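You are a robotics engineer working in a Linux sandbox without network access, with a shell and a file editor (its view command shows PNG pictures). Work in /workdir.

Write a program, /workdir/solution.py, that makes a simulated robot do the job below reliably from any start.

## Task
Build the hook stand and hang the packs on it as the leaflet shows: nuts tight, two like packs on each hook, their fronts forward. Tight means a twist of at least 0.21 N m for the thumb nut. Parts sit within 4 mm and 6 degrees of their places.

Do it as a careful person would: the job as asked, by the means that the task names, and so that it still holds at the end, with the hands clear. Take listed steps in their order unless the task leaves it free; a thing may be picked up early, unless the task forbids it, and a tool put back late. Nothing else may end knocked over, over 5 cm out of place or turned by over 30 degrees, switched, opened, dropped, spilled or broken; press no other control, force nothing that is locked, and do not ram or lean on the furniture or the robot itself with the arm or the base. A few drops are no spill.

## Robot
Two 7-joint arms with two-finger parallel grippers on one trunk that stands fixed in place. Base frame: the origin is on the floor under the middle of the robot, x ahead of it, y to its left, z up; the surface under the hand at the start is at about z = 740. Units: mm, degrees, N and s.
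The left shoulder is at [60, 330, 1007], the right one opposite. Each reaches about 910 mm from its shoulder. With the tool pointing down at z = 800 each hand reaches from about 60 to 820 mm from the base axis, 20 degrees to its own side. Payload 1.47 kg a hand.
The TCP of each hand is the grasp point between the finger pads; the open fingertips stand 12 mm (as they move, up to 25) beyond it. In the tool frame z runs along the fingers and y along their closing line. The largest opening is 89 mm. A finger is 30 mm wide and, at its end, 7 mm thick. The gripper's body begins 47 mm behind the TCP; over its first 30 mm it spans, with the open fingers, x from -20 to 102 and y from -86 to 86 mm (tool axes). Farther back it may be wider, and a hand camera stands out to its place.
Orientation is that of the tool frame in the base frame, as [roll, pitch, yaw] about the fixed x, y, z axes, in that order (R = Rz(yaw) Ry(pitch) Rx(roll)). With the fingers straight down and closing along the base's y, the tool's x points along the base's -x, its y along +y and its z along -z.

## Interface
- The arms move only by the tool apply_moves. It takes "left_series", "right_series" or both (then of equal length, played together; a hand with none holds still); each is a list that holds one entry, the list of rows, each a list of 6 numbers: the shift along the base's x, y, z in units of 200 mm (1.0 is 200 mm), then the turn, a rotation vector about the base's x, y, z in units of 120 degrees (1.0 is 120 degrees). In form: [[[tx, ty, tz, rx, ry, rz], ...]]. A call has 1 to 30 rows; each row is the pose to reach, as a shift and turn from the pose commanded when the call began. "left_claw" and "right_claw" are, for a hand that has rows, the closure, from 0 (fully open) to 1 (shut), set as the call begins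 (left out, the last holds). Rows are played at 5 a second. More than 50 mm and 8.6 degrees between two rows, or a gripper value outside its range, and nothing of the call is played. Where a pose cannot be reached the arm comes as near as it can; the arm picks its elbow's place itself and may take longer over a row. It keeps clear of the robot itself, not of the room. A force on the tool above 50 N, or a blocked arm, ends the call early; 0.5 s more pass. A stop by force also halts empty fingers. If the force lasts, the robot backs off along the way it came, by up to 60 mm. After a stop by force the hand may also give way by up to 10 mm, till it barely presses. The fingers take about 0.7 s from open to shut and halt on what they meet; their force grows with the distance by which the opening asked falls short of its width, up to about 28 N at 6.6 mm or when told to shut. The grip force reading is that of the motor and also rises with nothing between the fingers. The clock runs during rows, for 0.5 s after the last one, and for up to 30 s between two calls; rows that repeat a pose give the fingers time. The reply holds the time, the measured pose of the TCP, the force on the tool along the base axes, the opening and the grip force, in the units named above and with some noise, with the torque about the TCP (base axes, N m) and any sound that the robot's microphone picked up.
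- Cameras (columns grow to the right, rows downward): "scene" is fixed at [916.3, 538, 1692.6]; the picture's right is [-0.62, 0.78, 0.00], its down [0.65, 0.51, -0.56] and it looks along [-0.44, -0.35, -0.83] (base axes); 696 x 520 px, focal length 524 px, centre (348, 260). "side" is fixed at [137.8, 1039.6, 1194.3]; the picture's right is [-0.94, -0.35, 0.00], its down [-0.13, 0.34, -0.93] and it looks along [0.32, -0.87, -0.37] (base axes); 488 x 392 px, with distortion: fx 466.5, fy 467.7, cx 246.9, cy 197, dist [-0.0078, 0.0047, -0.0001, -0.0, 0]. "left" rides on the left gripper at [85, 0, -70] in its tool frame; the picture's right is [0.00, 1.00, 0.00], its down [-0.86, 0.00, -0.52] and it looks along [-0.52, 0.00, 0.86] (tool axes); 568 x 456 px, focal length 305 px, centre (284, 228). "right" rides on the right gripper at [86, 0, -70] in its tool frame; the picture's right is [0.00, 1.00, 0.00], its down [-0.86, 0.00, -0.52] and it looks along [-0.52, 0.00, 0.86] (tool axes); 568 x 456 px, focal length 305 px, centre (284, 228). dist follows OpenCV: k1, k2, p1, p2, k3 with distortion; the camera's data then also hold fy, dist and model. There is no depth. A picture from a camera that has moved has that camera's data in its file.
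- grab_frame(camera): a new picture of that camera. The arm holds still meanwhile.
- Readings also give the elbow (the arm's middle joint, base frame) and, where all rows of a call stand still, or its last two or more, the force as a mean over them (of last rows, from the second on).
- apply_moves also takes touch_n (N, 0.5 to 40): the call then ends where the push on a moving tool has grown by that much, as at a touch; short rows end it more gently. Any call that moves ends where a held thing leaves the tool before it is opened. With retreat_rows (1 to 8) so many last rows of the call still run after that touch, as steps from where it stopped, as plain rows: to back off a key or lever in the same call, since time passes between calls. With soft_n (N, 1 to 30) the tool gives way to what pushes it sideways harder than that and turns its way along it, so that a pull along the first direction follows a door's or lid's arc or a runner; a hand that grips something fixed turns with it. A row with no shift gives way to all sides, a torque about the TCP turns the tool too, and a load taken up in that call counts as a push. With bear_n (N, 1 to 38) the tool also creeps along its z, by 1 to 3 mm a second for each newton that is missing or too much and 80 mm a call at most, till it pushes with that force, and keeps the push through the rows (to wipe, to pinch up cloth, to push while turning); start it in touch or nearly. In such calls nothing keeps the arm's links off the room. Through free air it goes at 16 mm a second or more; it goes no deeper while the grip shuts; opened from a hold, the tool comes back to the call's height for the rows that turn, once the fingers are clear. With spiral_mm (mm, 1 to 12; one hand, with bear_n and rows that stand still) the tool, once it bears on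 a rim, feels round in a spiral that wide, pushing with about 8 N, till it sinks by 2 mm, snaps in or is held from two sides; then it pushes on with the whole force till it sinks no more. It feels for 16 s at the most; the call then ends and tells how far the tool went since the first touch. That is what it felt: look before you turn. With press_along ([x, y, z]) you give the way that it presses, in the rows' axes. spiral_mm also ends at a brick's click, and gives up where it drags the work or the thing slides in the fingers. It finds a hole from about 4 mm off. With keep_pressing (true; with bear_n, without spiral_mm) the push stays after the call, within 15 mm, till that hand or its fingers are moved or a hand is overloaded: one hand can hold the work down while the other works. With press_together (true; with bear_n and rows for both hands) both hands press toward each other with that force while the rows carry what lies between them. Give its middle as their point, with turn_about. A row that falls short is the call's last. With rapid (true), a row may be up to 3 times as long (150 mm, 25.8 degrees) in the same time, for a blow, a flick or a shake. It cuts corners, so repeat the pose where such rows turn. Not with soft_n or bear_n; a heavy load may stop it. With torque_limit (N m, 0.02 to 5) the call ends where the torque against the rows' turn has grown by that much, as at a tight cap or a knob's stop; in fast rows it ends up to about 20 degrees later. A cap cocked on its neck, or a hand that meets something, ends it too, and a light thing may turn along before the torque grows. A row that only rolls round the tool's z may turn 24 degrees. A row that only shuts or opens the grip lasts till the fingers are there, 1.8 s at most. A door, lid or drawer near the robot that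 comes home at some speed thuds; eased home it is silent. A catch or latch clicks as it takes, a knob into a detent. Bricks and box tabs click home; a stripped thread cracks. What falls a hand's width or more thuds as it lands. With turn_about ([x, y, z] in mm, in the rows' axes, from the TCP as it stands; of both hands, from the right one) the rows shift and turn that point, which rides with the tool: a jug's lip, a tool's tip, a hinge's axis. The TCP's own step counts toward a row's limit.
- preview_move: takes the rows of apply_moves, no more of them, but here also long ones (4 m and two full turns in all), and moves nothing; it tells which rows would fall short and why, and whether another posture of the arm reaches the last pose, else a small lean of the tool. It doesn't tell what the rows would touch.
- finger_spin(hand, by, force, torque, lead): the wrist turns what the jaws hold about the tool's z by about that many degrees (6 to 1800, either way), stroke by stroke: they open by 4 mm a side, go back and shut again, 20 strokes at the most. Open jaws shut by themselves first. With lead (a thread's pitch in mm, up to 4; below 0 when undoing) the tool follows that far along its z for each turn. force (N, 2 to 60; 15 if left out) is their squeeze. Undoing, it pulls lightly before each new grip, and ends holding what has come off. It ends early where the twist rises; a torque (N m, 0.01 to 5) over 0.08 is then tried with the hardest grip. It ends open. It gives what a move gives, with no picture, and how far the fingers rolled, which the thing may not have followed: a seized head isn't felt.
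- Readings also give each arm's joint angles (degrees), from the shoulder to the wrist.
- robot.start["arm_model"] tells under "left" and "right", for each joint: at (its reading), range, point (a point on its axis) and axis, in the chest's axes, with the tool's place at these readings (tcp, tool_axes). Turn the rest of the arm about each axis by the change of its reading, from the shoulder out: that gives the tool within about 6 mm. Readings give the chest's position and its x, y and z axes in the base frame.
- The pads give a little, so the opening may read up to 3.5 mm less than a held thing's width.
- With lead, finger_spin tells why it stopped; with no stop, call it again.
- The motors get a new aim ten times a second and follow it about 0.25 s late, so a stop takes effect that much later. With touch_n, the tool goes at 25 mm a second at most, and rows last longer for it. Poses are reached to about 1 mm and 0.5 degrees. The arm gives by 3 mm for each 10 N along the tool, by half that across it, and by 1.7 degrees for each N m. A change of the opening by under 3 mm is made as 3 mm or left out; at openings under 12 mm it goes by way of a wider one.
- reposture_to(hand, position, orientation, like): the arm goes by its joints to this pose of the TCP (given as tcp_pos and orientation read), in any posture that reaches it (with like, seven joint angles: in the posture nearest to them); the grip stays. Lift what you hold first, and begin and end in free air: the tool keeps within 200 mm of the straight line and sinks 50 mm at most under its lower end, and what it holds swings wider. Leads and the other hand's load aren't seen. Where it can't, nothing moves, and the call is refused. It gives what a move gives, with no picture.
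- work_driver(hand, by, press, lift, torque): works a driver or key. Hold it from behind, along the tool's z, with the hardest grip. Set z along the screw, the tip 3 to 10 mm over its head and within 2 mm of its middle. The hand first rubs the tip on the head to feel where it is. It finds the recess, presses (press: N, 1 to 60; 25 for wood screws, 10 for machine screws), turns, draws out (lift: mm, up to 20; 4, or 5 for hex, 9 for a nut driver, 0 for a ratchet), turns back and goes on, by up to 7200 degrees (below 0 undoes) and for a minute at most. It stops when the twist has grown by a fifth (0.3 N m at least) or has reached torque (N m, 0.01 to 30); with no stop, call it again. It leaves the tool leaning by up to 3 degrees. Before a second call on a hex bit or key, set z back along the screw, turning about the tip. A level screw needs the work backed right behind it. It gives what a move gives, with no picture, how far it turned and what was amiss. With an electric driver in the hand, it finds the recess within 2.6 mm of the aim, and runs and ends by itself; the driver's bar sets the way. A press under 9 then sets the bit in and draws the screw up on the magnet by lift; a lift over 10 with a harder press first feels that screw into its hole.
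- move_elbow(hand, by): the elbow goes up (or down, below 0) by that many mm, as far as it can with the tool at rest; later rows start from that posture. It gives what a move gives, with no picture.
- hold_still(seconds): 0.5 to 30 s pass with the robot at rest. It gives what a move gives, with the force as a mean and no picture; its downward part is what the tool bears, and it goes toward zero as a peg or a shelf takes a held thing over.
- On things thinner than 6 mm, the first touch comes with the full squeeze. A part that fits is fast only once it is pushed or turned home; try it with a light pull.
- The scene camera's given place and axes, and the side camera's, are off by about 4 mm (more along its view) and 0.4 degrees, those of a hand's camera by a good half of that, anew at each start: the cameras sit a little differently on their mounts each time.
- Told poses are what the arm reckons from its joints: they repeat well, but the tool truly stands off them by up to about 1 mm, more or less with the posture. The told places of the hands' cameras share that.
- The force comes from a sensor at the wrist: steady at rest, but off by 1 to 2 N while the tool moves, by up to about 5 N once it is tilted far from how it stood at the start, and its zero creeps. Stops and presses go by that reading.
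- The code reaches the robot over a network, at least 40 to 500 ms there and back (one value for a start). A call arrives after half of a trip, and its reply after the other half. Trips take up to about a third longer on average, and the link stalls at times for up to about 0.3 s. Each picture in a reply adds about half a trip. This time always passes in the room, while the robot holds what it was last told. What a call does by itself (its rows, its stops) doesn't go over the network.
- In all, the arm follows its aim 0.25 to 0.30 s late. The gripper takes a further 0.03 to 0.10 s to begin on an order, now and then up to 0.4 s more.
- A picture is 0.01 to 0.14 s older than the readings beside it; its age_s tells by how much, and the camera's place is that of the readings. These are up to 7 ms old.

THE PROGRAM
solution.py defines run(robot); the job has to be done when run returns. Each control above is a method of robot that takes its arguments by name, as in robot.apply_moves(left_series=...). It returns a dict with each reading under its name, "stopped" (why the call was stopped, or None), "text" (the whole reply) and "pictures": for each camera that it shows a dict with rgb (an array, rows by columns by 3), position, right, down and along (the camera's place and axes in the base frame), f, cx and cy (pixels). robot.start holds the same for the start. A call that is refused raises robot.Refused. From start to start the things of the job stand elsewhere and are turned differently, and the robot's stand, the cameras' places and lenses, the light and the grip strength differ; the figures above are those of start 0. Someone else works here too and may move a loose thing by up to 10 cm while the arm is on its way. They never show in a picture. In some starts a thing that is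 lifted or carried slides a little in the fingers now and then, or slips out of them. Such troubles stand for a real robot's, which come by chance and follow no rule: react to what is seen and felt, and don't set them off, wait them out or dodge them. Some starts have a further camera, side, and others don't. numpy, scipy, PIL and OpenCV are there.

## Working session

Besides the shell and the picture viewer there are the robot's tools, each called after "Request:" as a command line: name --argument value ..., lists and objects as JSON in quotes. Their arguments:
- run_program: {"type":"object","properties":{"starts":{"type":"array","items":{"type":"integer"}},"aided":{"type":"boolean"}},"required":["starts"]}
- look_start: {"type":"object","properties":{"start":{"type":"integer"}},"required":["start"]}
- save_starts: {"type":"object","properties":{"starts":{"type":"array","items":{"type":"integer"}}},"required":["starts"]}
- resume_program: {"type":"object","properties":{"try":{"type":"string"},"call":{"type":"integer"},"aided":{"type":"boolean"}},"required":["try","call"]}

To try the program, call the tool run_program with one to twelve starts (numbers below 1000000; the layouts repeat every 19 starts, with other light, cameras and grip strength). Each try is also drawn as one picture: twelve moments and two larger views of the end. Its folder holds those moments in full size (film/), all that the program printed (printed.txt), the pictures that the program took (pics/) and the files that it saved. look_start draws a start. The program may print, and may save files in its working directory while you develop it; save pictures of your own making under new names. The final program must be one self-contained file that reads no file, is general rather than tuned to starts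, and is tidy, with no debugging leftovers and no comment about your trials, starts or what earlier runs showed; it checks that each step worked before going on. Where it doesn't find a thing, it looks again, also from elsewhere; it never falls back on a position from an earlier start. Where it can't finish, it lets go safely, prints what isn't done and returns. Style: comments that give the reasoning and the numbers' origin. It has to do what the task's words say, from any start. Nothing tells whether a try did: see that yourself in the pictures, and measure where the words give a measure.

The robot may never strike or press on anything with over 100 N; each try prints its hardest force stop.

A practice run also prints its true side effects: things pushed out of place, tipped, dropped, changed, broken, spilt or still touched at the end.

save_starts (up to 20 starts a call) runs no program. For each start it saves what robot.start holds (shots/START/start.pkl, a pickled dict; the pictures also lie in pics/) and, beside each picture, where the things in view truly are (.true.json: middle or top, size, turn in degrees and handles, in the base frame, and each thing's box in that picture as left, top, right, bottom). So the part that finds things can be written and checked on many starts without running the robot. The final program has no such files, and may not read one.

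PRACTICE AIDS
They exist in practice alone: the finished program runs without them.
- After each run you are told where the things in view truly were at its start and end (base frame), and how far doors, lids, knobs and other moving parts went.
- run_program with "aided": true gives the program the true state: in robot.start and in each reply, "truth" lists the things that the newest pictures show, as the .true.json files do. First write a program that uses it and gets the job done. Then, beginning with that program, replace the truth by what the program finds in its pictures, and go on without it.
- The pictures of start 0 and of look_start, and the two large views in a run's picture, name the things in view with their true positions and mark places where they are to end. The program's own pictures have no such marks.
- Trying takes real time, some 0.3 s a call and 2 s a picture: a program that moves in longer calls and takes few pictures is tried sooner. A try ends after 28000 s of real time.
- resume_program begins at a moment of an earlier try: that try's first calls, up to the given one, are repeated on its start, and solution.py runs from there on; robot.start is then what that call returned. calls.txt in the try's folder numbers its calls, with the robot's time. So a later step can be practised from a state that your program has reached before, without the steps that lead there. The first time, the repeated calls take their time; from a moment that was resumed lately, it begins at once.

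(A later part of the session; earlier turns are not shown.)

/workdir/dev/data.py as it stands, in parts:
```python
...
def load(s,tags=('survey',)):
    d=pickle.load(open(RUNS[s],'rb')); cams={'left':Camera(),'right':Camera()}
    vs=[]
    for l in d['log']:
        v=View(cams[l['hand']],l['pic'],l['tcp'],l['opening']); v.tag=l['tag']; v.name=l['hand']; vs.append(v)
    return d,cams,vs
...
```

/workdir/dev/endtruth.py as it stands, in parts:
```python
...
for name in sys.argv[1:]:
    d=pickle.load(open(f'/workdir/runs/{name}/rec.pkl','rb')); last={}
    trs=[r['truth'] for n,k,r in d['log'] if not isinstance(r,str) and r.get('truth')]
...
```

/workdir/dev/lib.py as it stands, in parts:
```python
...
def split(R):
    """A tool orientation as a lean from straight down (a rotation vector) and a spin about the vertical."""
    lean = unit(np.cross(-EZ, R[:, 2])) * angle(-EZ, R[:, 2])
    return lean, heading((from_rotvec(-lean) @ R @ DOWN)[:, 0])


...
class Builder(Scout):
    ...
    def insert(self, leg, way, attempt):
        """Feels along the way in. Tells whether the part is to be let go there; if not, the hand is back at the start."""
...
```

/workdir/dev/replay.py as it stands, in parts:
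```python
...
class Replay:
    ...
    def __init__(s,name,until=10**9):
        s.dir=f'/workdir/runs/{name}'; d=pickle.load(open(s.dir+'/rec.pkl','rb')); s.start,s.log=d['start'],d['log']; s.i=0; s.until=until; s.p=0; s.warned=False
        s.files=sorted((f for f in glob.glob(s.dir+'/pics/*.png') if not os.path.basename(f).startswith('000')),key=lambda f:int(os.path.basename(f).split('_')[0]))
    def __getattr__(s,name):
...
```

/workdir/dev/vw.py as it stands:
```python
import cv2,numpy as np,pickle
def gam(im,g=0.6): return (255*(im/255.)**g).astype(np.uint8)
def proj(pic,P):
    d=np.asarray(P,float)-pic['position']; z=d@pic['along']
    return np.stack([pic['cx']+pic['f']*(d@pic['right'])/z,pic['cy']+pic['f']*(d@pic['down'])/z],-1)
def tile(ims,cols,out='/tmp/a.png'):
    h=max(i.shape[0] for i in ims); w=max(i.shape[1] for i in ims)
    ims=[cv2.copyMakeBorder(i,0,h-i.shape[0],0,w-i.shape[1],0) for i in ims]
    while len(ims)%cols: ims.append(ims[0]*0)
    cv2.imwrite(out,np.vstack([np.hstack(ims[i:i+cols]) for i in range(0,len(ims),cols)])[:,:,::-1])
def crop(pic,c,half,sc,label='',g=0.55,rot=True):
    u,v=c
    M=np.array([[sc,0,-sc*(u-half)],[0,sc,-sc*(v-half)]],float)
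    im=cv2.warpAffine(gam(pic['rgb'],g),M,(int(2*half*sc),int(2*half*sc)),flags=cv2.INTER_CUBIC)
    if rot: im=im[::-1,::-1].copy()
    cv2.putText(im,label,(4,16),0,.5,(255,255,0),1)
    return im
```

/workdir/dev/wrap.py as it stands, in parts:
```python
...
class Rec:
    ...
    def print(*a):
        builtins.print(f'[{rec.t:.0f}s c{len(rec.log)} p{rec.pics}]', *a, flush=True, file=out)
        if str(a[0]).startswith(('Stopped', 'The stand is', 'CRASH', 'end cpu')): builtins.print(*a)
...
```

```bash
cd /workdir && ls start0 start0/pics shots/0 shots/0/pics | head -40; python - <<'E'
import json,glob
for f in glob.glob('/workdir/shots/0/pics/*scene*.true.json'):
    d=json.load(open(f)); print(type(d), (d.keys() if isinstance(d,dict) else len(d))); print(json.dumps(d)[:900])
    ks=set()
    for t in (d if isinstance(d,list) else d['things']): ks|=set(t)
    print(ks)
E
cat runs/016_start2/printed.txt | head; tail -5 runs/016_start2/calls.txt | cut -c1-200
```

```text
shots/0:
pics
start.pkl

shots/0/pics:
000_left.json
000_left.png
000_left.true.json
000_right.json
000_right.png
000_right.true.json
000_scene.json
000_scene.png
000_scene.true.json
000_side.json
000_side.png
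000_side.true.json

start0:
pics

start0/pics:
000_left.json
000_left.png
000_right.json
000_right.png
000_scene.json
000_scene.png
000_side.json
000_side.png
<class 'dict'> dict_keys(['time_s', 'things'])
{"time_s": 0.0, "things": [{"name": "hook stand base", "centre": [447.0, 38.0, 759.0], "size": [324.0, 140.0, 39.0], "yaw": -94.0, "tilt": 0, "foot_top_z": [740.0, 779.0], "box": [232, 193, 380, 311]}, {"name": "square post", "centre": [555.0, 450.0, 827.0], "size": [16.0, 16.0, 159.0], "yaw": -90.0, "tilt": 0, "foot_top_z": [748.0, 907.0], "box": [430, 360, 452, 398]}, {"name": "square post", "centre": [555.0, 380.0, 827.0], "size": [16.0, 16.0, 159.0], "yaw": -90.0, "tilt": 0, "foot_top_z": [748.0, 907.0], "box": [399, 335, 416, 375]}, {"name": "crossbar", "centre": [303.0, 8.0, 752.0], "size": [308.0, 16.0, 24.0], "yaw": 83.0, "tilt": 0, "foot_top_z": [740.0, 764.0], "box": [289, 162, 385, 243]}, {"name": "saddle hook", "centre": [393.0, 506.0, 756.0], "size": [20.0, 95.0, 32.0], "yaw": 62.0, "tilt": 0, "foot_top_z": [740.0, 772.0], "box": [485, 332, 531, 359]}, {"name": "hair tie pac
{'yaw', 'tilt', 'box', 'centre', 'name', 'size', 'foot_top_z'}
Stopped: the back yellow pack cannot be put in place.
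end cpu 208
592 1681.5 s grab_frame
593 1686.8 s apply_moves
594 1690.0 s apply_moves
595 1690.2 s grab_frame
596 1695.9 s apply_moves
```

View /workdir/start0/pics/000_scene.png

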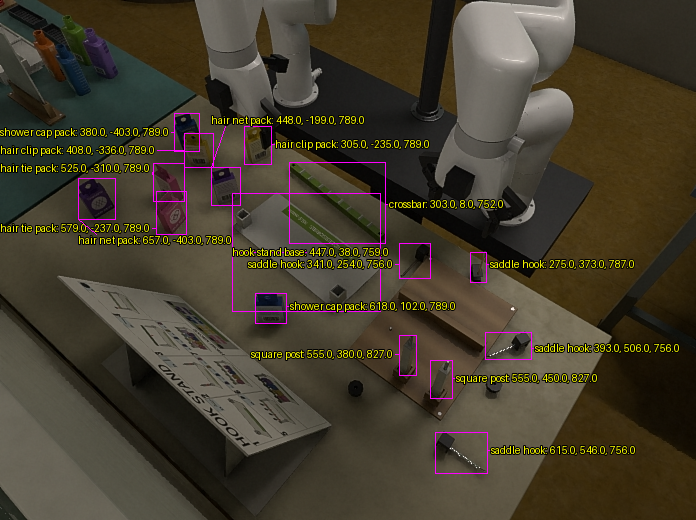

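```bash
cd /workdir && cat dev/calls.py; python dev/calls.py 016_start4 276 300 | cut -c1-210; python dev/calls.py 016_start15 274 282 | cut -c1-210
```

```text
"""calls.py try from to: the recorded calls"""
import sys; sys.path.insert(0,'/workdir/dev')
from replay import *
R=Replay(sys.argv[1]); np.set_printoptions(suppress=True,linewidth=200); p=0
for i,(n,a,r) in enumerate(R.log,1):
    if not isinstance(r,str): p+=len(r['pictures'])
    if int(sys.argv[2])<=i<=int(sys.argv[3]):
        if isinstance(r,str): print(i,n,r); continue
        if n=='grab_frame': print(i,'pic',p-1); continue
        h=a.get('hand') or ('left' if 'left_series' in a else 'right'); rows=a.get(h+'_series',[[]])[0]
        o={k:(round(89*(1-v),1) if 'claw' in k else v) for k,v in a.items() if 'series' not in k and k not in('hand','like','position','orientation')}
        print(i,n[:6],len(rows),np.round(np.array(rows[-1][:3])*200,1) if rows else '',o,'tcp',np.round(r[h+'_tcp_pos'],1),'F',np.round(r[h+'_wrist_force'],1),'open',r[h+'_opening'],'g',r[h+'_grasp_force'],(r['stopped'] or '')[:int(sys.argv[4]) if len(sys.argv)>4 else 60],r.get('sound','') or '')
276 apply_ 21 [ 95.7  58.3 -16.4] {} tcp [715.6 -29.3 957.3] F [0.6 0.8 0.4] open 88.8 g 0.1  
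277 apply_ 5 [  4.4   3.3 -60.8] {} tcp [719.5 -26.  895.7] F [ 0.6  0.5 -0.1] open 88.8 g 0.1  
278 pic 88
279 apply_ 2 [0.1 0.  0.2] {} tcp [719.6 -26.3 896.2] F [0.5 0.4 0.1] open 88.8 g 0.1  
280 pic 89
281 apply_ 23 [ 18.5 123.9 -38.8] {'left_claw': 32.8} tcp [738.4  97.6 857.9] F [ 0.6 -0.1 -0.2] open 32.4 g 0.0  
282 pic 90
283 apply_ 28 [ -17.2 -101.8  -79.2] {'touch_n': 5} tcp [721.3  -4.  778.8] F [ 0.8  0.  -0.1] open 32.4 g 0.0  
284 apply_ 2 [0. 0. 0.] {'left_claw': 14.8} tcp [721.4  -3.8 778.8] F [0.6 0.  0.3] open 22.8 g 28.0  
285 apply_ 10 [ 9.6 59.2  8. ] {'touch_n': 8} tcp [731.   55.5 787. ] F [ 0.6 -0.1  0. ] open 22.8 g 27.1  
286 apply_ 17 [ 5.  31.3 64.4] {'touch_n': 10} tcp [736.1  86.1 851.6] F [ 0.3  0.1 -0.1] open 22.8 g 27.7  
287 apply_ 8 [-120.8   16.1  149. ] {} tcp [615.2 102.4 999.6] F [ 0.7 -0.2  0.2] open 22.8 g 27.5  
288 apply_ 7 [-55.6  22.8 140.1] {} tcp [ 559.6  125.4 1140. ] F [ 0.5 -0.2 -0.1] open 22.8 g 27.5  
289 repost 0  {} tcp [ 448.5  171.  1139.9] F [ 0.8  0.2 -0.1] open 22.8 g 27.8  
290 apply_ 15 [ -18.4 -179.3 -331.1] {} tcp [429.7  -8.2 808.7] F [ 0.3  0.1 -0.1] open 22.8 g 27.5  
291 pic 91
292 apply_ 13 [  0.4  -0.1 -32.9] {'touch_n': 7} tcp [430.9  -8.3 778.9] F [-0.1  1.5  5.3] open 22.8 g 27.0  
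293 apply_ 2 [0.6 0.  2.3] {} tcp [431.1  -8.5 779. ] F [-0.5  0.5  3. ] open 22.8 g 27.6  
294 apply_ 2 [0. 0. 0.] {'left_claw': 34.8} tcp [431.2  -8.4 777.8] F [ 0.   0.3 -0.1] open 35.2 g 0.1  
295 apply_ 4 [-10.3   6.    9.1] {} tcp [420.3  -2.  787.6] F [ 0.6  0.1 -0.1] open 35.2 g 0.0  
296 apply_ 3 [-27.5  16.1  24.2] {} tcp [393.   13.7 811.6] F [0.3 0.  0.3] open 35.2 g 0.1  
297 apply_ 9 [ 86.5 -58.5  79.5] {'left_claw': 89.0} tcp [480.1 -45.2 891. ] F [ 0.5  0.1 -0.3] open 88.8 g 0.0  
298 pic 92
299 apply_ 10 [-43.8 -56.5 -21.3] {} tcp [ 435.7 -101.5  869.7] F [0.8 0.4 0.1] open 88.8 g 0.0  
300 pic 93
274 pic 91
275 apply_ 14 [  3.4  48.8 -65.1] {'left_claw': 38.8} tcp [631.  238.2 826.2] F [ 0.6 -0.5  0.6] open 39.3 g 0.0  
276 pic 92
277 apply_ 14 [-18.7 -12.9 -51. ] {'touch_n': 5} tcp [612.2 224.7 775. ] F [0.2 0.1 0.5] open 39.3 g 0.0  
278 apply_ 2 [0. 0. 0.] {'left_claw': 14.8} tcp [612.2 225.  774.9] F [0.2 0.2 0.4] open 22.8 g 27.4  
279 apply_ 7 [ 0.  0. 42.] {'touch_n': 8} tcp [611.9 225.4 816.8] F [ 0.5 -0.1 -0.2] open 22.8 g 27.5  
280 apply_ 26 [-124.6 -275.2  130.5] {} tcp [594.  145.6 967.8] F [-0.3 -0.7 -0.1] open 14.5 g 0.0 stopped in row 10 (left hand): the held thing left the tool; 
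281 apply_ 4 [65.4 -0.2 -1. ] {'left_claw': 89.0} tcp [659.  145.  967.2] F [ 0.2  0.  -0.4] open 88.8 g 0.1  
282 pic 93
```

```bash
cd /workdir && cat > dev/film.py <<'E'
import sys,glob,cv2,numpy as np
sys.path.insert(0,'/workdir/dev')
from vw import *
ims=[]
for a in sys.argv[1:]:
    name,k=a.split(':'); fs=sorted(glob.glob(f'/workdir/runs/{name}/'+('film/*.png' if k[0]=='f' else 'pics/*.png')))
    if k[0]=='f': f=fs[int(k[1:])]
    else:
        from replay import Replay
        f=Replay(name).files[int(k)]
    print(f); im=gam(cv2.imread(f)[...,::-1],.7); cv2.putText(im,a,(4,16),0,.5,(255,255,0),1); ims.append(im)
tile(ims,min(len(ims),3) if len(ims)!=4 else 2)
E
ls runs/016_start15/film; python dev/film.py 016_start15:f-1 016_start11:f-1 016_start4:f-1 016_start4:f-3
```

```text
00_0s.png
01_25s.png
02_59s.png
03_110s.png
04_180s.png
05_228s.png
06_322s.png
07_400s.png
08_657s.png
09_885s.png
10_1164s.png
11_1238s.png
/workdir/runs/016_start15/film/11_1238s.png
/workdir/runs/016_start11/film/11_1272s.png
/workdir/runs/016_start4/film/11_1279s.png
/workdir/runs/016_start4/film/09_814s.png
```

View /tmp/a.png

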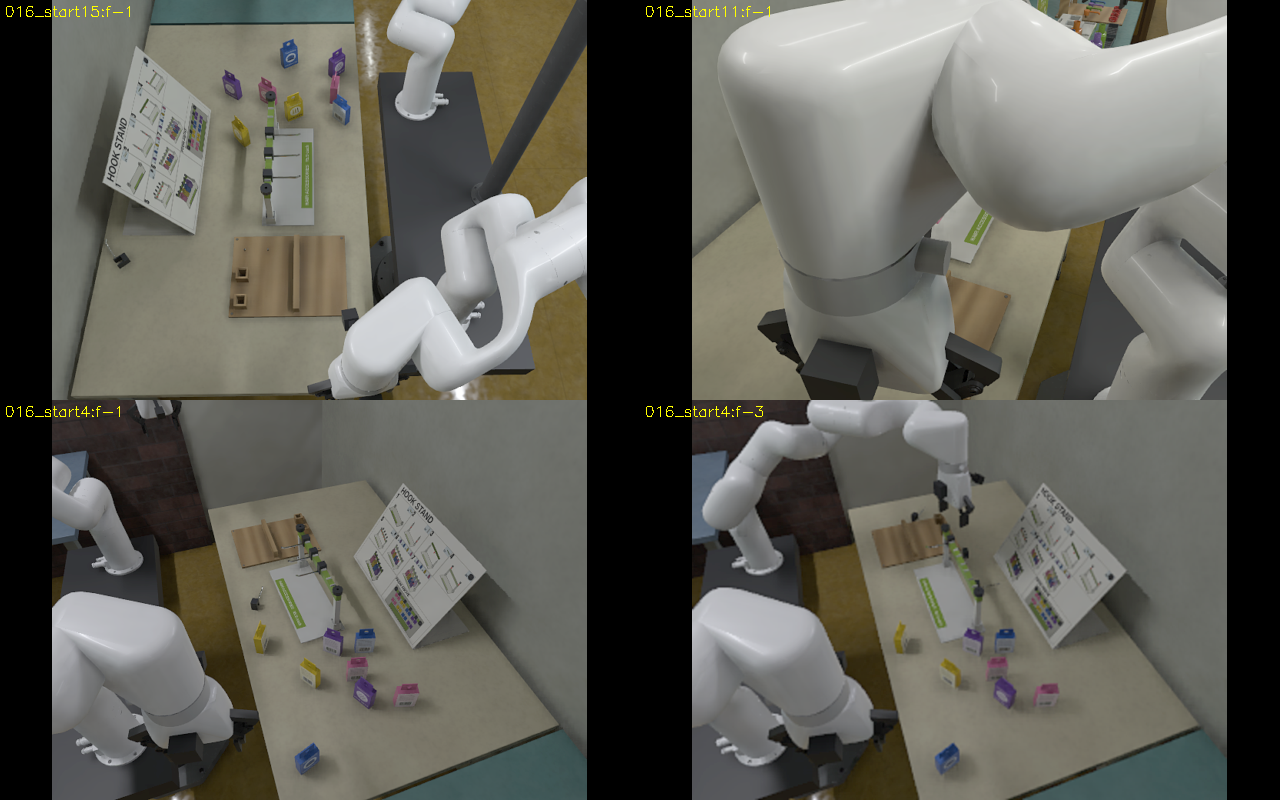

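```bash
cd /workdir; wc -l src/*.py; cat src/a_geom.py src/b_parts.py
```

```text
   216 src/a_geom.py
   178 src/b_parts.py
   164 src/c_fit.py
   308 src/d_find.py
   200 src/e_arm.py
   481 src/f_plan.py
   283 src/g_scout.py
   336 src/h_build.py
  2166 total
import itertools

import cv2
import numpy as np
from scipy import ndimage
from scipy.spatial.transform import Rotation

EX, EY, EZ = np.eye(3)


# ---------------------------------------------------------------- poses (4 x 4 matrices, mm, degrees)

def turn(axis, degrees):
    return Rotation.from_rotvec(np.asarray(axis, float) * degrees, degrees=True).as_matrix()


def pose(p=(0, 0, 0), R=None):
    T = np.eye(4)
    T[:3, 3] = p
    if R is not None:
        T[:3, :3] = R
    return T


def flat_pose(x, y, z, yaw):
    return pose((x, y, z), turn(EZ, yaw))


def inv(T):
    return pose(-T[:3, :3].T @ T[:3, 3], T[:3, :3].T)


def carry(T, P):
    """Points of a frame, given in the frame around it."""
    return np.asarray(P, float) @ T[:3, :3].T + T[:3, 3]


def shifted(T, d):
    return pose(T[:3, 3] + d, T[:3, :3])


def turned(T, R, about):
    return pose(about + R @ (T[:3, 3] - about), R @ T[:3, :3])


def rotvec(R):
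    return Rotation.from_matrix(R).as_rotvec(degrees=True)


def from_rotvec(v):
    return Rotation.from_rotvec(v, degrees=True).as_matrix()


def norm(v):
    return np.linalg.norm(v, axis=-1)


def unit(v):
    v = np.asarray(v, float)
    return v / np.maximum(norm(v)[..., None], 1e-9)


def wrap(a, period=360.0):
    return (a + period / 2) % period - period / 2


def heading(v):
    return np.degrees(np.arctan2(v[1], v[0]))


def angle(a, b):
    return np.degrees(np.arccos(np.clip(unit(a) @ unit(b), -1, 1)))


def yaw_of(T):
    return heading(T[:3, 0])


def tilt_of(T):
    return angle(T[:3, 2], EZ)


def apart(A, B):
    """Distance and angle between two poses."""
    return norm(A[:3, 3] - B[:3, 3]), norm(rotvec(A[:3, :3] @ B[:3, :3].T))


def between(A, B, share):
    return pose(A[:3, 3] + share * (B[:3, 3] - A[:3, 3]), from_rotvec(share * rotvec(B[:3, :3] @ A[:3, :3].T)) @ A[:3, :3])


def line(corners, mm, degrees=8.0):
    """Poses in even steps from the first corner (left out) through the others."""
    poses = []
    for A, B in zip(corners, corners[1:]):
        n = int(max(1, *np.ceil(np.array(apart(A, B)) / (mm, degrees))))
        poses += [between(A, B, i / n) for i in range(1, n + 1)]
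    return poses


# ---------------------------------------------------------------- shapes

class Solid:
    """A convex prism: a counter-clockwise outline drawn out from z0 to z1, in the frame T."""

    def __init__(self, outline, z0, z1, T=np.eye(4), smooth=False):
        outline = np.asarray(outline, float)
        n = len(outline)
        side = unit(np.roll(outline, -1, 0) - outline)
        normals = np.vstack([np.c_[side[:, 1], -side[:, 0], np.zeros(n)], -EZ, EZ])
        self.V = carry(T, np.vstack([np.c_[outline, np.full(n, z)] for z in (z0, z1)]))
        self.N = normals @ T[:3, :3].T
        self.D = (self.V @ self.N.T).max(0)
        # An edge is (corner, corner, face, face, only seen as an outline).
        self.edges = []
        for i in range(n):
            j = (i + 1) % n
            self.edges += [(i, j, i, n, False), (n + i, n + j, i, n + 1, False), (j, n + j, i, j, smooth)]

    def distance(self, P):
        """Lower bound of the distance of points from the solid; below 0 inside."""
        return (P @ self.N.T - self.D).max(-1)

    def entry(self, origin, rays, grow=0.0):
        """Where rays enter the solid, in units of their length; inf where they miss."""
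        room = self.D + grow - self.N @ origin
        rate = rays @ self.N.T
        rate = np.where(np.abs(rate) < 1e-9, 1e-9, rate)
        t = room / rate
        near = np.where(rate < 0, t, 0.0).max(-1)
        far = np.where(rate > 0, t, np.inf).min(-1)
        return np.where(near < far, near, np.inf)


def rectangle(x0, x1, y0, y1):
    return [(x0, y0), (x1, y0), (x1, y1), (x0, y1)]


def circle(r, n=16):
    a = np.arange(n) * 2 * np.pi / n
    return np.c_[r * np.cos(a), r * np.sin(a)]


def box(x0, x1, y0, y1, z0, z1):
    return Solid(rectangle(x0, x1, y0, y1), z0, z1)


def rod(a, b, r):
    a, b = np.asarray(a, float), np.asarray(b, float)
    z = unit(b - a)
    x = unit(np.cross(z, np.eye(3)[np.argmin(np.abs(z))]))
    return Solid(circle(r), 0, norm(b - a), pose(a, np.c_[x, np.cross(z, x), z]), smooth=True)


def drawn(outline, T):
    """Edges of an outline that lies in a face (the x-y plane of T): a print or the rim of a hole."""
    P = carry(T, np.c_[np.asarray(outline, float), np.zeros(len(outline))])
    return [(a, b, T[:3, 2], T[:3, 2], False) for a, b in zip(P, np.roll(P, -1, 0))]


class Shape:
    """Solids, with points strung along all edges that a picture may show."""

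    def __init__(self, solids, lines=(), step=2.0, plain=()):
        self.solids = list(solids) + list(plain)
        self.V = np.vstack([s.V for s in self.solids])
        self.low, self.high = self.V.min(0), self.V.max(0)
        self.middle = (self.low + self.high) / 2
        self.radius = norm(self.V - self.middle).max()
        self.N, self.D = np.vstack([s.N for s in self.solids]), np.concatenate([s.D for s in self.solids])
        self.first_faces = np.cumsum([0] + [len(s.D) for s in self.solids[:-1]])
        # For clearances: points on every edge, 4 mm apart at the most.
        self.hull = np.unique(np.vstack([np.linspace(s.V[a], s.V[b], 2 + int(norm(s.V[a] - s.V[b]) / 4))
                                         for s in self.solids for a, b, *_ in s.edges]).round(1), axis=0)
        edges = [(s.V[a], s.V[b], s.N[f], s.N[g], smooth, s) for s in solids for a, b, f, g, smooth in s.edges]
        rows = []
        for a, b, f, g, smooth, own in edges + [edge + (None,) for edge in lines]:
            n = max(1, int(round(norm(b - a) / step)))
            P = a + np.outer((np.arange(n) + 0.5) / n, b - a)
            keep = np.ones(n, bool)
            for other in self.solids if own else ():
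                # Where two solids are joined there is no edge.
                if other is not own:
                    keep &= (other.distance(P + 0.2 * f) > 0.01) & (other.distance(P + 0.2 * g) > 0.01)
            rows += [np.r_[p, unit(b - a), f, g, smooth] for p in P[keep]]
        rows = np.array(rows).reshape(-1, 13)
        self.P, self.T, self.F, self.G = (rows[:, i:i + 3] for i in (0, 3, 6, 9))
        self.smooth = rows[:, 12] > 0

    def distance(self, P):
        return np.maximum.reduceat(P @ self.N.T - self.D, self.first_faces, -1).min(-1)

    def entry(self, T, origin, rays, grow=0.0):
        """As Solid.entry, for the shape standing at T."""
        o, rays = carry(inv(T), origin), rays @ T[:3, :3]
        t = np.full(len(rays), np.inf)
        near = norm(np.cross(self.middle - o, unit(rays))) < self.radius + 2 * max(grow, 0)
        if near.any():
            t[near] = np.min([s.entry(o, rays[near], grow) for s in self.solids], 0)
        return t


def gap(a, A, b, B, enough):
    """The distance between the shapes a and b at the poses A and B, or enough if it is more than that."""
    M = inv(B) @ A
    if norm(carry(M, a.middle) - b.middle) < a.radius + b.radius + enough:
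        for one, other, M in ((a, b, M), (b, a, inv(M))):
            P, near = carry(M, one.hull), max(enough, 0)
            P = P[((P > other.low - near) & (P < other.high + near)).all(1)]
            if len(P):
                enough = min(enough, other.distance(P).min())
    return enough


def lowest(shape, T):
    return (shape.V @ T[2, :3]).min() + T[2, 3]


# ---------------------------------------------------------------- the parts
# Sizes were measured in hand-camera pictures. In each part's frame z is up from its foot and -y is its front.

TABLE = 740.0
PLATE = 6.8                      # top of the base plate, on which the posts stand
SOCKET_X, SOCKET_Y, SOCKET_TOP = 146.0, 45.0, 39.0
POST_SHOULDER, POST_TOP = 127.5, 159.0
BAR_TOP = 20.0
HOOK_X = (-99.0, -33.0, 33.0, 99.0)            # middles between the bar's pairs of ribs
SADDLE_ROOF, SADDLE_TOP = 19.3, 32.0
WIRE = np.array([(0, -11.5, 6.3), (0, -71.0, 8.3), (0, -80.5, 13.5)])    # root, bend and tip
WIRE_R = 2.5
NUT_TOP = 18.0
PACK_BOX, PACK_HOLE, HOLE_R = 70.0, 85.7, 6.0
COLOURS = ('pink', 'yellow', 'blue', 'purple')
ROWS = (-23.0, -63.0)            # the two rows of packs, from the bar's middle, as the leaflet's view from above has them
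BOARD_TOP, HOLDER_X, RAIL_Y, RAIL_TOP = 8.0, 35.0, -135.0, 36.0

FACING_FRONT = np.c_[EX, EZ, -EY]              # a frame whose x-y plane is a front face
LEAFLET = pose(R=turn(EX, 60))                 # the sheet's plane on its easel
LEAFLET_LABEL = rectangle(48, 155, 19, 34)     # the base's label in the view from above, which is drawn to half size
BASE_LABEL = rectangle(-110, 110, -65, -35.2)
PACK_BACK = np.array([(-25.9, 10.9, 0), (25.9, 10.9, 0), (25.9, 10.9, PACK_BOX), (-25.9, 10.9, PACK_BOX)])


def make_base():
    solids = [box(-161.3, 161.3, -69.5, 69.5, 3, PLATE)]
    lines = drawn(BASE_LABEL, pose((0, 0, PLATE)))
    for x in (-SOCKET_X, SOCKET_X):
        solids.append(box(x - 12.5, x + 12.5, SOCKET_Y - 12.5, SOCKET_Y + 12.5, PLATE, SOCKET_TOP))
        lines += drawn(rectangle(-10.4, 10.4, -10.4, 10.4), pose((x, SOCKET_Y, SOCKET_TOP)))
    return Shape(solids, lines, 3.0)


def make_bar():
    solids = [box(-154, 154, -7.9, 7.9, 0, BAR_TOP)]
    lines = []
    for x in (-SOCKET_X, SOCKET_X):
        lines += drawn(rectangle(-3.5, 3.5, -3.5, 3.5), pose((x, 0, BAR_TOP)))
    for middle, side in itertools.product(HOOK_X, (-14.5, 14.5)):
        x = middle + side
        rib = [(x - 2.9, BAR_TOP), (x + 2.9, BAR_TOP), (x + 1.1, 24.2), (x - 1.1, 24.2)]
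        solids.append(Solid(rib, -7.9, 7.9, pose(R=FACING_FRONT)))
    return Shape(solids, lines, 2.5)


def make_saddle():
    return [box(-9.9, 9.9, -11.4, 11.4, SADDLE_ROOF, 31.7),
            box(-9.9, 9.9, -11.4, -8.6, 0, SADDLE_ROOF), box(-9.9, 9.9, 8.6, 11.4, 0, SADDLE_ROOF)]


def make_pack():
    lines = []
    for side in (0, 180):
        lines += drawn(circle(HOLE_R) + (0, PACK_HOLE), pose(R=turn(EZ, side)) @ pose((0, -1, 0), FACING_FRONT))
    return Shape([box(-25.9, 25.9, -10.9, 10.9, 0, PACK_BOX), box(-18.9, 18.9, -1, 1, PACK_BOX, 98.5)], lines)


def make_board():
    """The fixed board on which the posts come, with their two holders, a rail and two pins."""
    solids = [box(-68, 148, -260, 30, 0, BOARD_TOP), box(-58, 138, RAIL_Y - 7.5, RAIL_Y + 7.5, BOARD_TOP, RAIL_TOP)]
    solids += [box(x - 15, x + 15, -15, 15, BOARD_TOP, RAIL_TOP) for x in (-HOLDER_X, HOLDER_X)]
    return Shape(solids, step=4.0, plain=[rod((108, y, BOARD_TOP), (108, y, 18), 2.5) for y in (0, -62)])


def make_easel():
    body = Solid([(2, 0), (200, 0), (165, 277), (160, 277)], -210, 210, pose(R=np.c_[EY, EZ, EX]))
    lines = sum((drawn(r, LEAFLET) for r in (rectangle(-210, 210, 7, 320), rectangle(22, 181, 17, 85.5), LEAFLET_LABEL)), [])
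    return Shape([], lines, 6.0, plain=[body])


BASE, BAR, PACK, BOARD, EASEL = make_base(), make_bar(), make_pack(), make_board(), make_easel()
POST = Shape([box(-8, 8, -8, 8, 0, POST_SHOULDER), rod((0, 0, POST_SHOULDER), (0, 0, POST_TOP), 3)])
SADDLE = Shape(make_saddle(), step=1.5)
# The bright wire mirrors its surroundings, and its edges are only steady from close by.
HOOK = Shape(make_saddle(), step=1.5, plain=[rod(a, b, WIRE_R) for a, b in zip(WIRE, WIRE[1:])])
NEAR_HOOK = Shape(HOOK.solids, step=1.5)
NUT = Shape([rod((0, 0, 5), (0, 0, NUT_TOP), 13.5), rod((0, 0, 0), (0, 0, 5), 9)],
            drawn(circle(3.2, 12), pose((0, 0, NUT_TOP))) + drawn(circle(3.2, 12), pose(R=turn(EX, 180))), 1.5)


def lying(up):
    """The axes of a thing that lies with this one of its own pointing up."""
    return from_rotvec(unit(np.cross(up, EZ) + 1e-6 * EX) * angle(up, EZ))


class Kind:
    """A sort of thing.

    marked: its solids that bear the colour it is sought by; ups: the axes that may point up when it lies at rest;
    folds: how often its outline repeats round z; alike: how often the part itself does;
    spots: (points, their face's normal, +1 if they have the colour or -1 if not), which tell its sides apart.
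    """

    def __init__(self, name, shape, marked, ups, folds=1, alike=1, spots=()):
        self.name, self.shape, self.marked, self.spots = name, shape, marked, spots
        self.loose = len(ups) > 1
        V = np.vstack([s.V for s in marked])
        self.middle = (V.min(0) + V.max(0)) / 2
        self.radius = norm(V - self.middle).max()
        self.rests = [lying(up) for up in ups]
        self.twins = [pose(R=turn(EZ, 360 * i / folds)) for i in range(folds)]
        self.alike = [pose(R=turn(EZ, 360 * i / alike)) for i in range(alike)]

    def resting(self, R, xy, level):
        """The pose with these axes that lies on the level, its middle over xy."""
        return pose(np.r_[xy - (R @ self.middle)[:2], level - self.loose * (self.shape.V @ R[2]).min()], R)

    def differ(self, A, B):
        """How far apart two poses look: mm at the middle, and degrees."""
        return norm(carry(A, self.middle) - carry(B, self.middle)), min(apart(A @ S, B)[1] for S in self.twins)


# The bar's ribs are white. A pack's front has its full colour round a white disc, and its back is pale.
RIB_SPOTS = [([(x + d, y, z) for x in HOOK_X for d in (-14.5, 14.5)], normal, sign)
             for y, z, normal, sign in ((0, 22, EZ, -1), (0, 0, -EZ, 1), (-8, 8, -EY, 1), (8, 8, EY, 1))]
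FACE_SPOTS = [(list(itertools.product((-21, -18, 18, 21), [11 * side], (18, 48, 52, 55))), side * EY, -side) for side in (-1, 1)]
KINDS = {k.name: k for k in (
    Kind('base', BASE, [Solid(BASE_LABEL, PLATE - 0.5, PLATE)], [EZ]),
    Kind('board', BOARD, BOARD.solids[:4], [EZ]),
    Kind('easel', EASEL, [Solid(LEAFLET_LABEL, -0.5, 0, LEAFLET)], [EZ]),
    Kind('post', POST, POST.solids[:1], [EZ, EX], 4, 4),
    Kind('bar', BAR, BAR.solids[:1], [EZ, -EZ, EY], 2, 2, RIB_SPOTS),
    Kind('nut', NUT, NUT.solids, [EZ, -EZ, EX], 12, 12),
    Kind('hook', HOOK, HOOK.solids[:3], [EZ, -EZ, EX, -EY], 2),
    Kind('pack', PACK, PACK.solids, [EZ, EY, -EY, EX, -EX], 2, 1, FACE_SPOTS))}


class Thing:
    def __init__(self, kind, colour, T):
        self.kind, self.shape, self.colour, self.T = kind, kind.shape, colour, T
        self.slot = None         # the slot that it is in, well seated or not
        self.placed = False      # whether it has been seen to sit as it should
        self.seen_by = None      # the arm that has measured it; the two arms reckon about 1.5 mm apart

    def __str__(self):
        return f'{self.colour} pack' if self.shape is PACK else self.kind.name

    @property
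    def middle(self):
        return carry(self.T, self.kind.middle)


# ---------------------------------------------------------------- the hand (tool frame)

OPEN = 89.0
DOWN = np.diag([-1.0, 1.0, -1.0])
# The hand camera's nominal place; the columns are the picture's right, down and along.
MOUNT = pose((85.6, 0, -70), np.c_[EY, unit((-0.856, 0, -0.517)), unit((-0.517, 0, 0.856))])
HANDS = {}


def fingertip(opening):
    """How far the fingertips stand beyond the TCP: they swing on 55 mm links, from 12 mm (open) to 25."""
    return np.sqrt(55.0 ** 2 - (35.5 - (OPEN - opening) / 2) ** 2) - 30.0


def hand_shape(opening):
    """Fingers, links, body, camera and wrist, as measured with the other hand's camera."""
    w = int(round(opening))
    if w not in HANDS:
        tip, y = fingertip(w), w / 2
        knuckle = (np.interp(w, (0, 18, 56, 89), (52, 60, 76, 87)), np.interp(w, (0, 18, 56, 89), (-40, -43, -55, -68)))
        link = [(y + 1, tip - 43), (min(y, 30), -60), (50, -86), (knuckle[0], knuckle[1] - 6), knuckle, (y + 13, tip - 42)]
        link = cv2.convexHull(np.float32(link))[:, 0]
        solids = []
        for side in (0, 180):
            T = pose(R=turn(EZ, side))
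            solids += [Solid(rectangle(-15, 15, y, y + 7), tip - 43, tip, T),
                       Solid(rectangle(-15, 15, y + 7, y + 13), tip - 43, tip - 13, T),
                       Solid(link, -14, 14, T @ pose(R=np.c_[EY, EZ, EX]))]
        solids += [Solid([(-38, -150), (38, -150), (27, -47), (-27, -47)], -53, 53, pose(R=FACING_FRONT)),
                   box(-57, -30, -27, 27, -120, -80), Solid(circle(52, 8), -260, -150),
                   Solid([(35, -130), (103, -88), (103, -54), (72, -54), (35, -115)], -16, 16, pose(R=FACING_FRONT))]
        HANDS[w] = Shape(solids, step=4.0), Shape(solids[:7], step=50.0)
    return HANDS[w]
```

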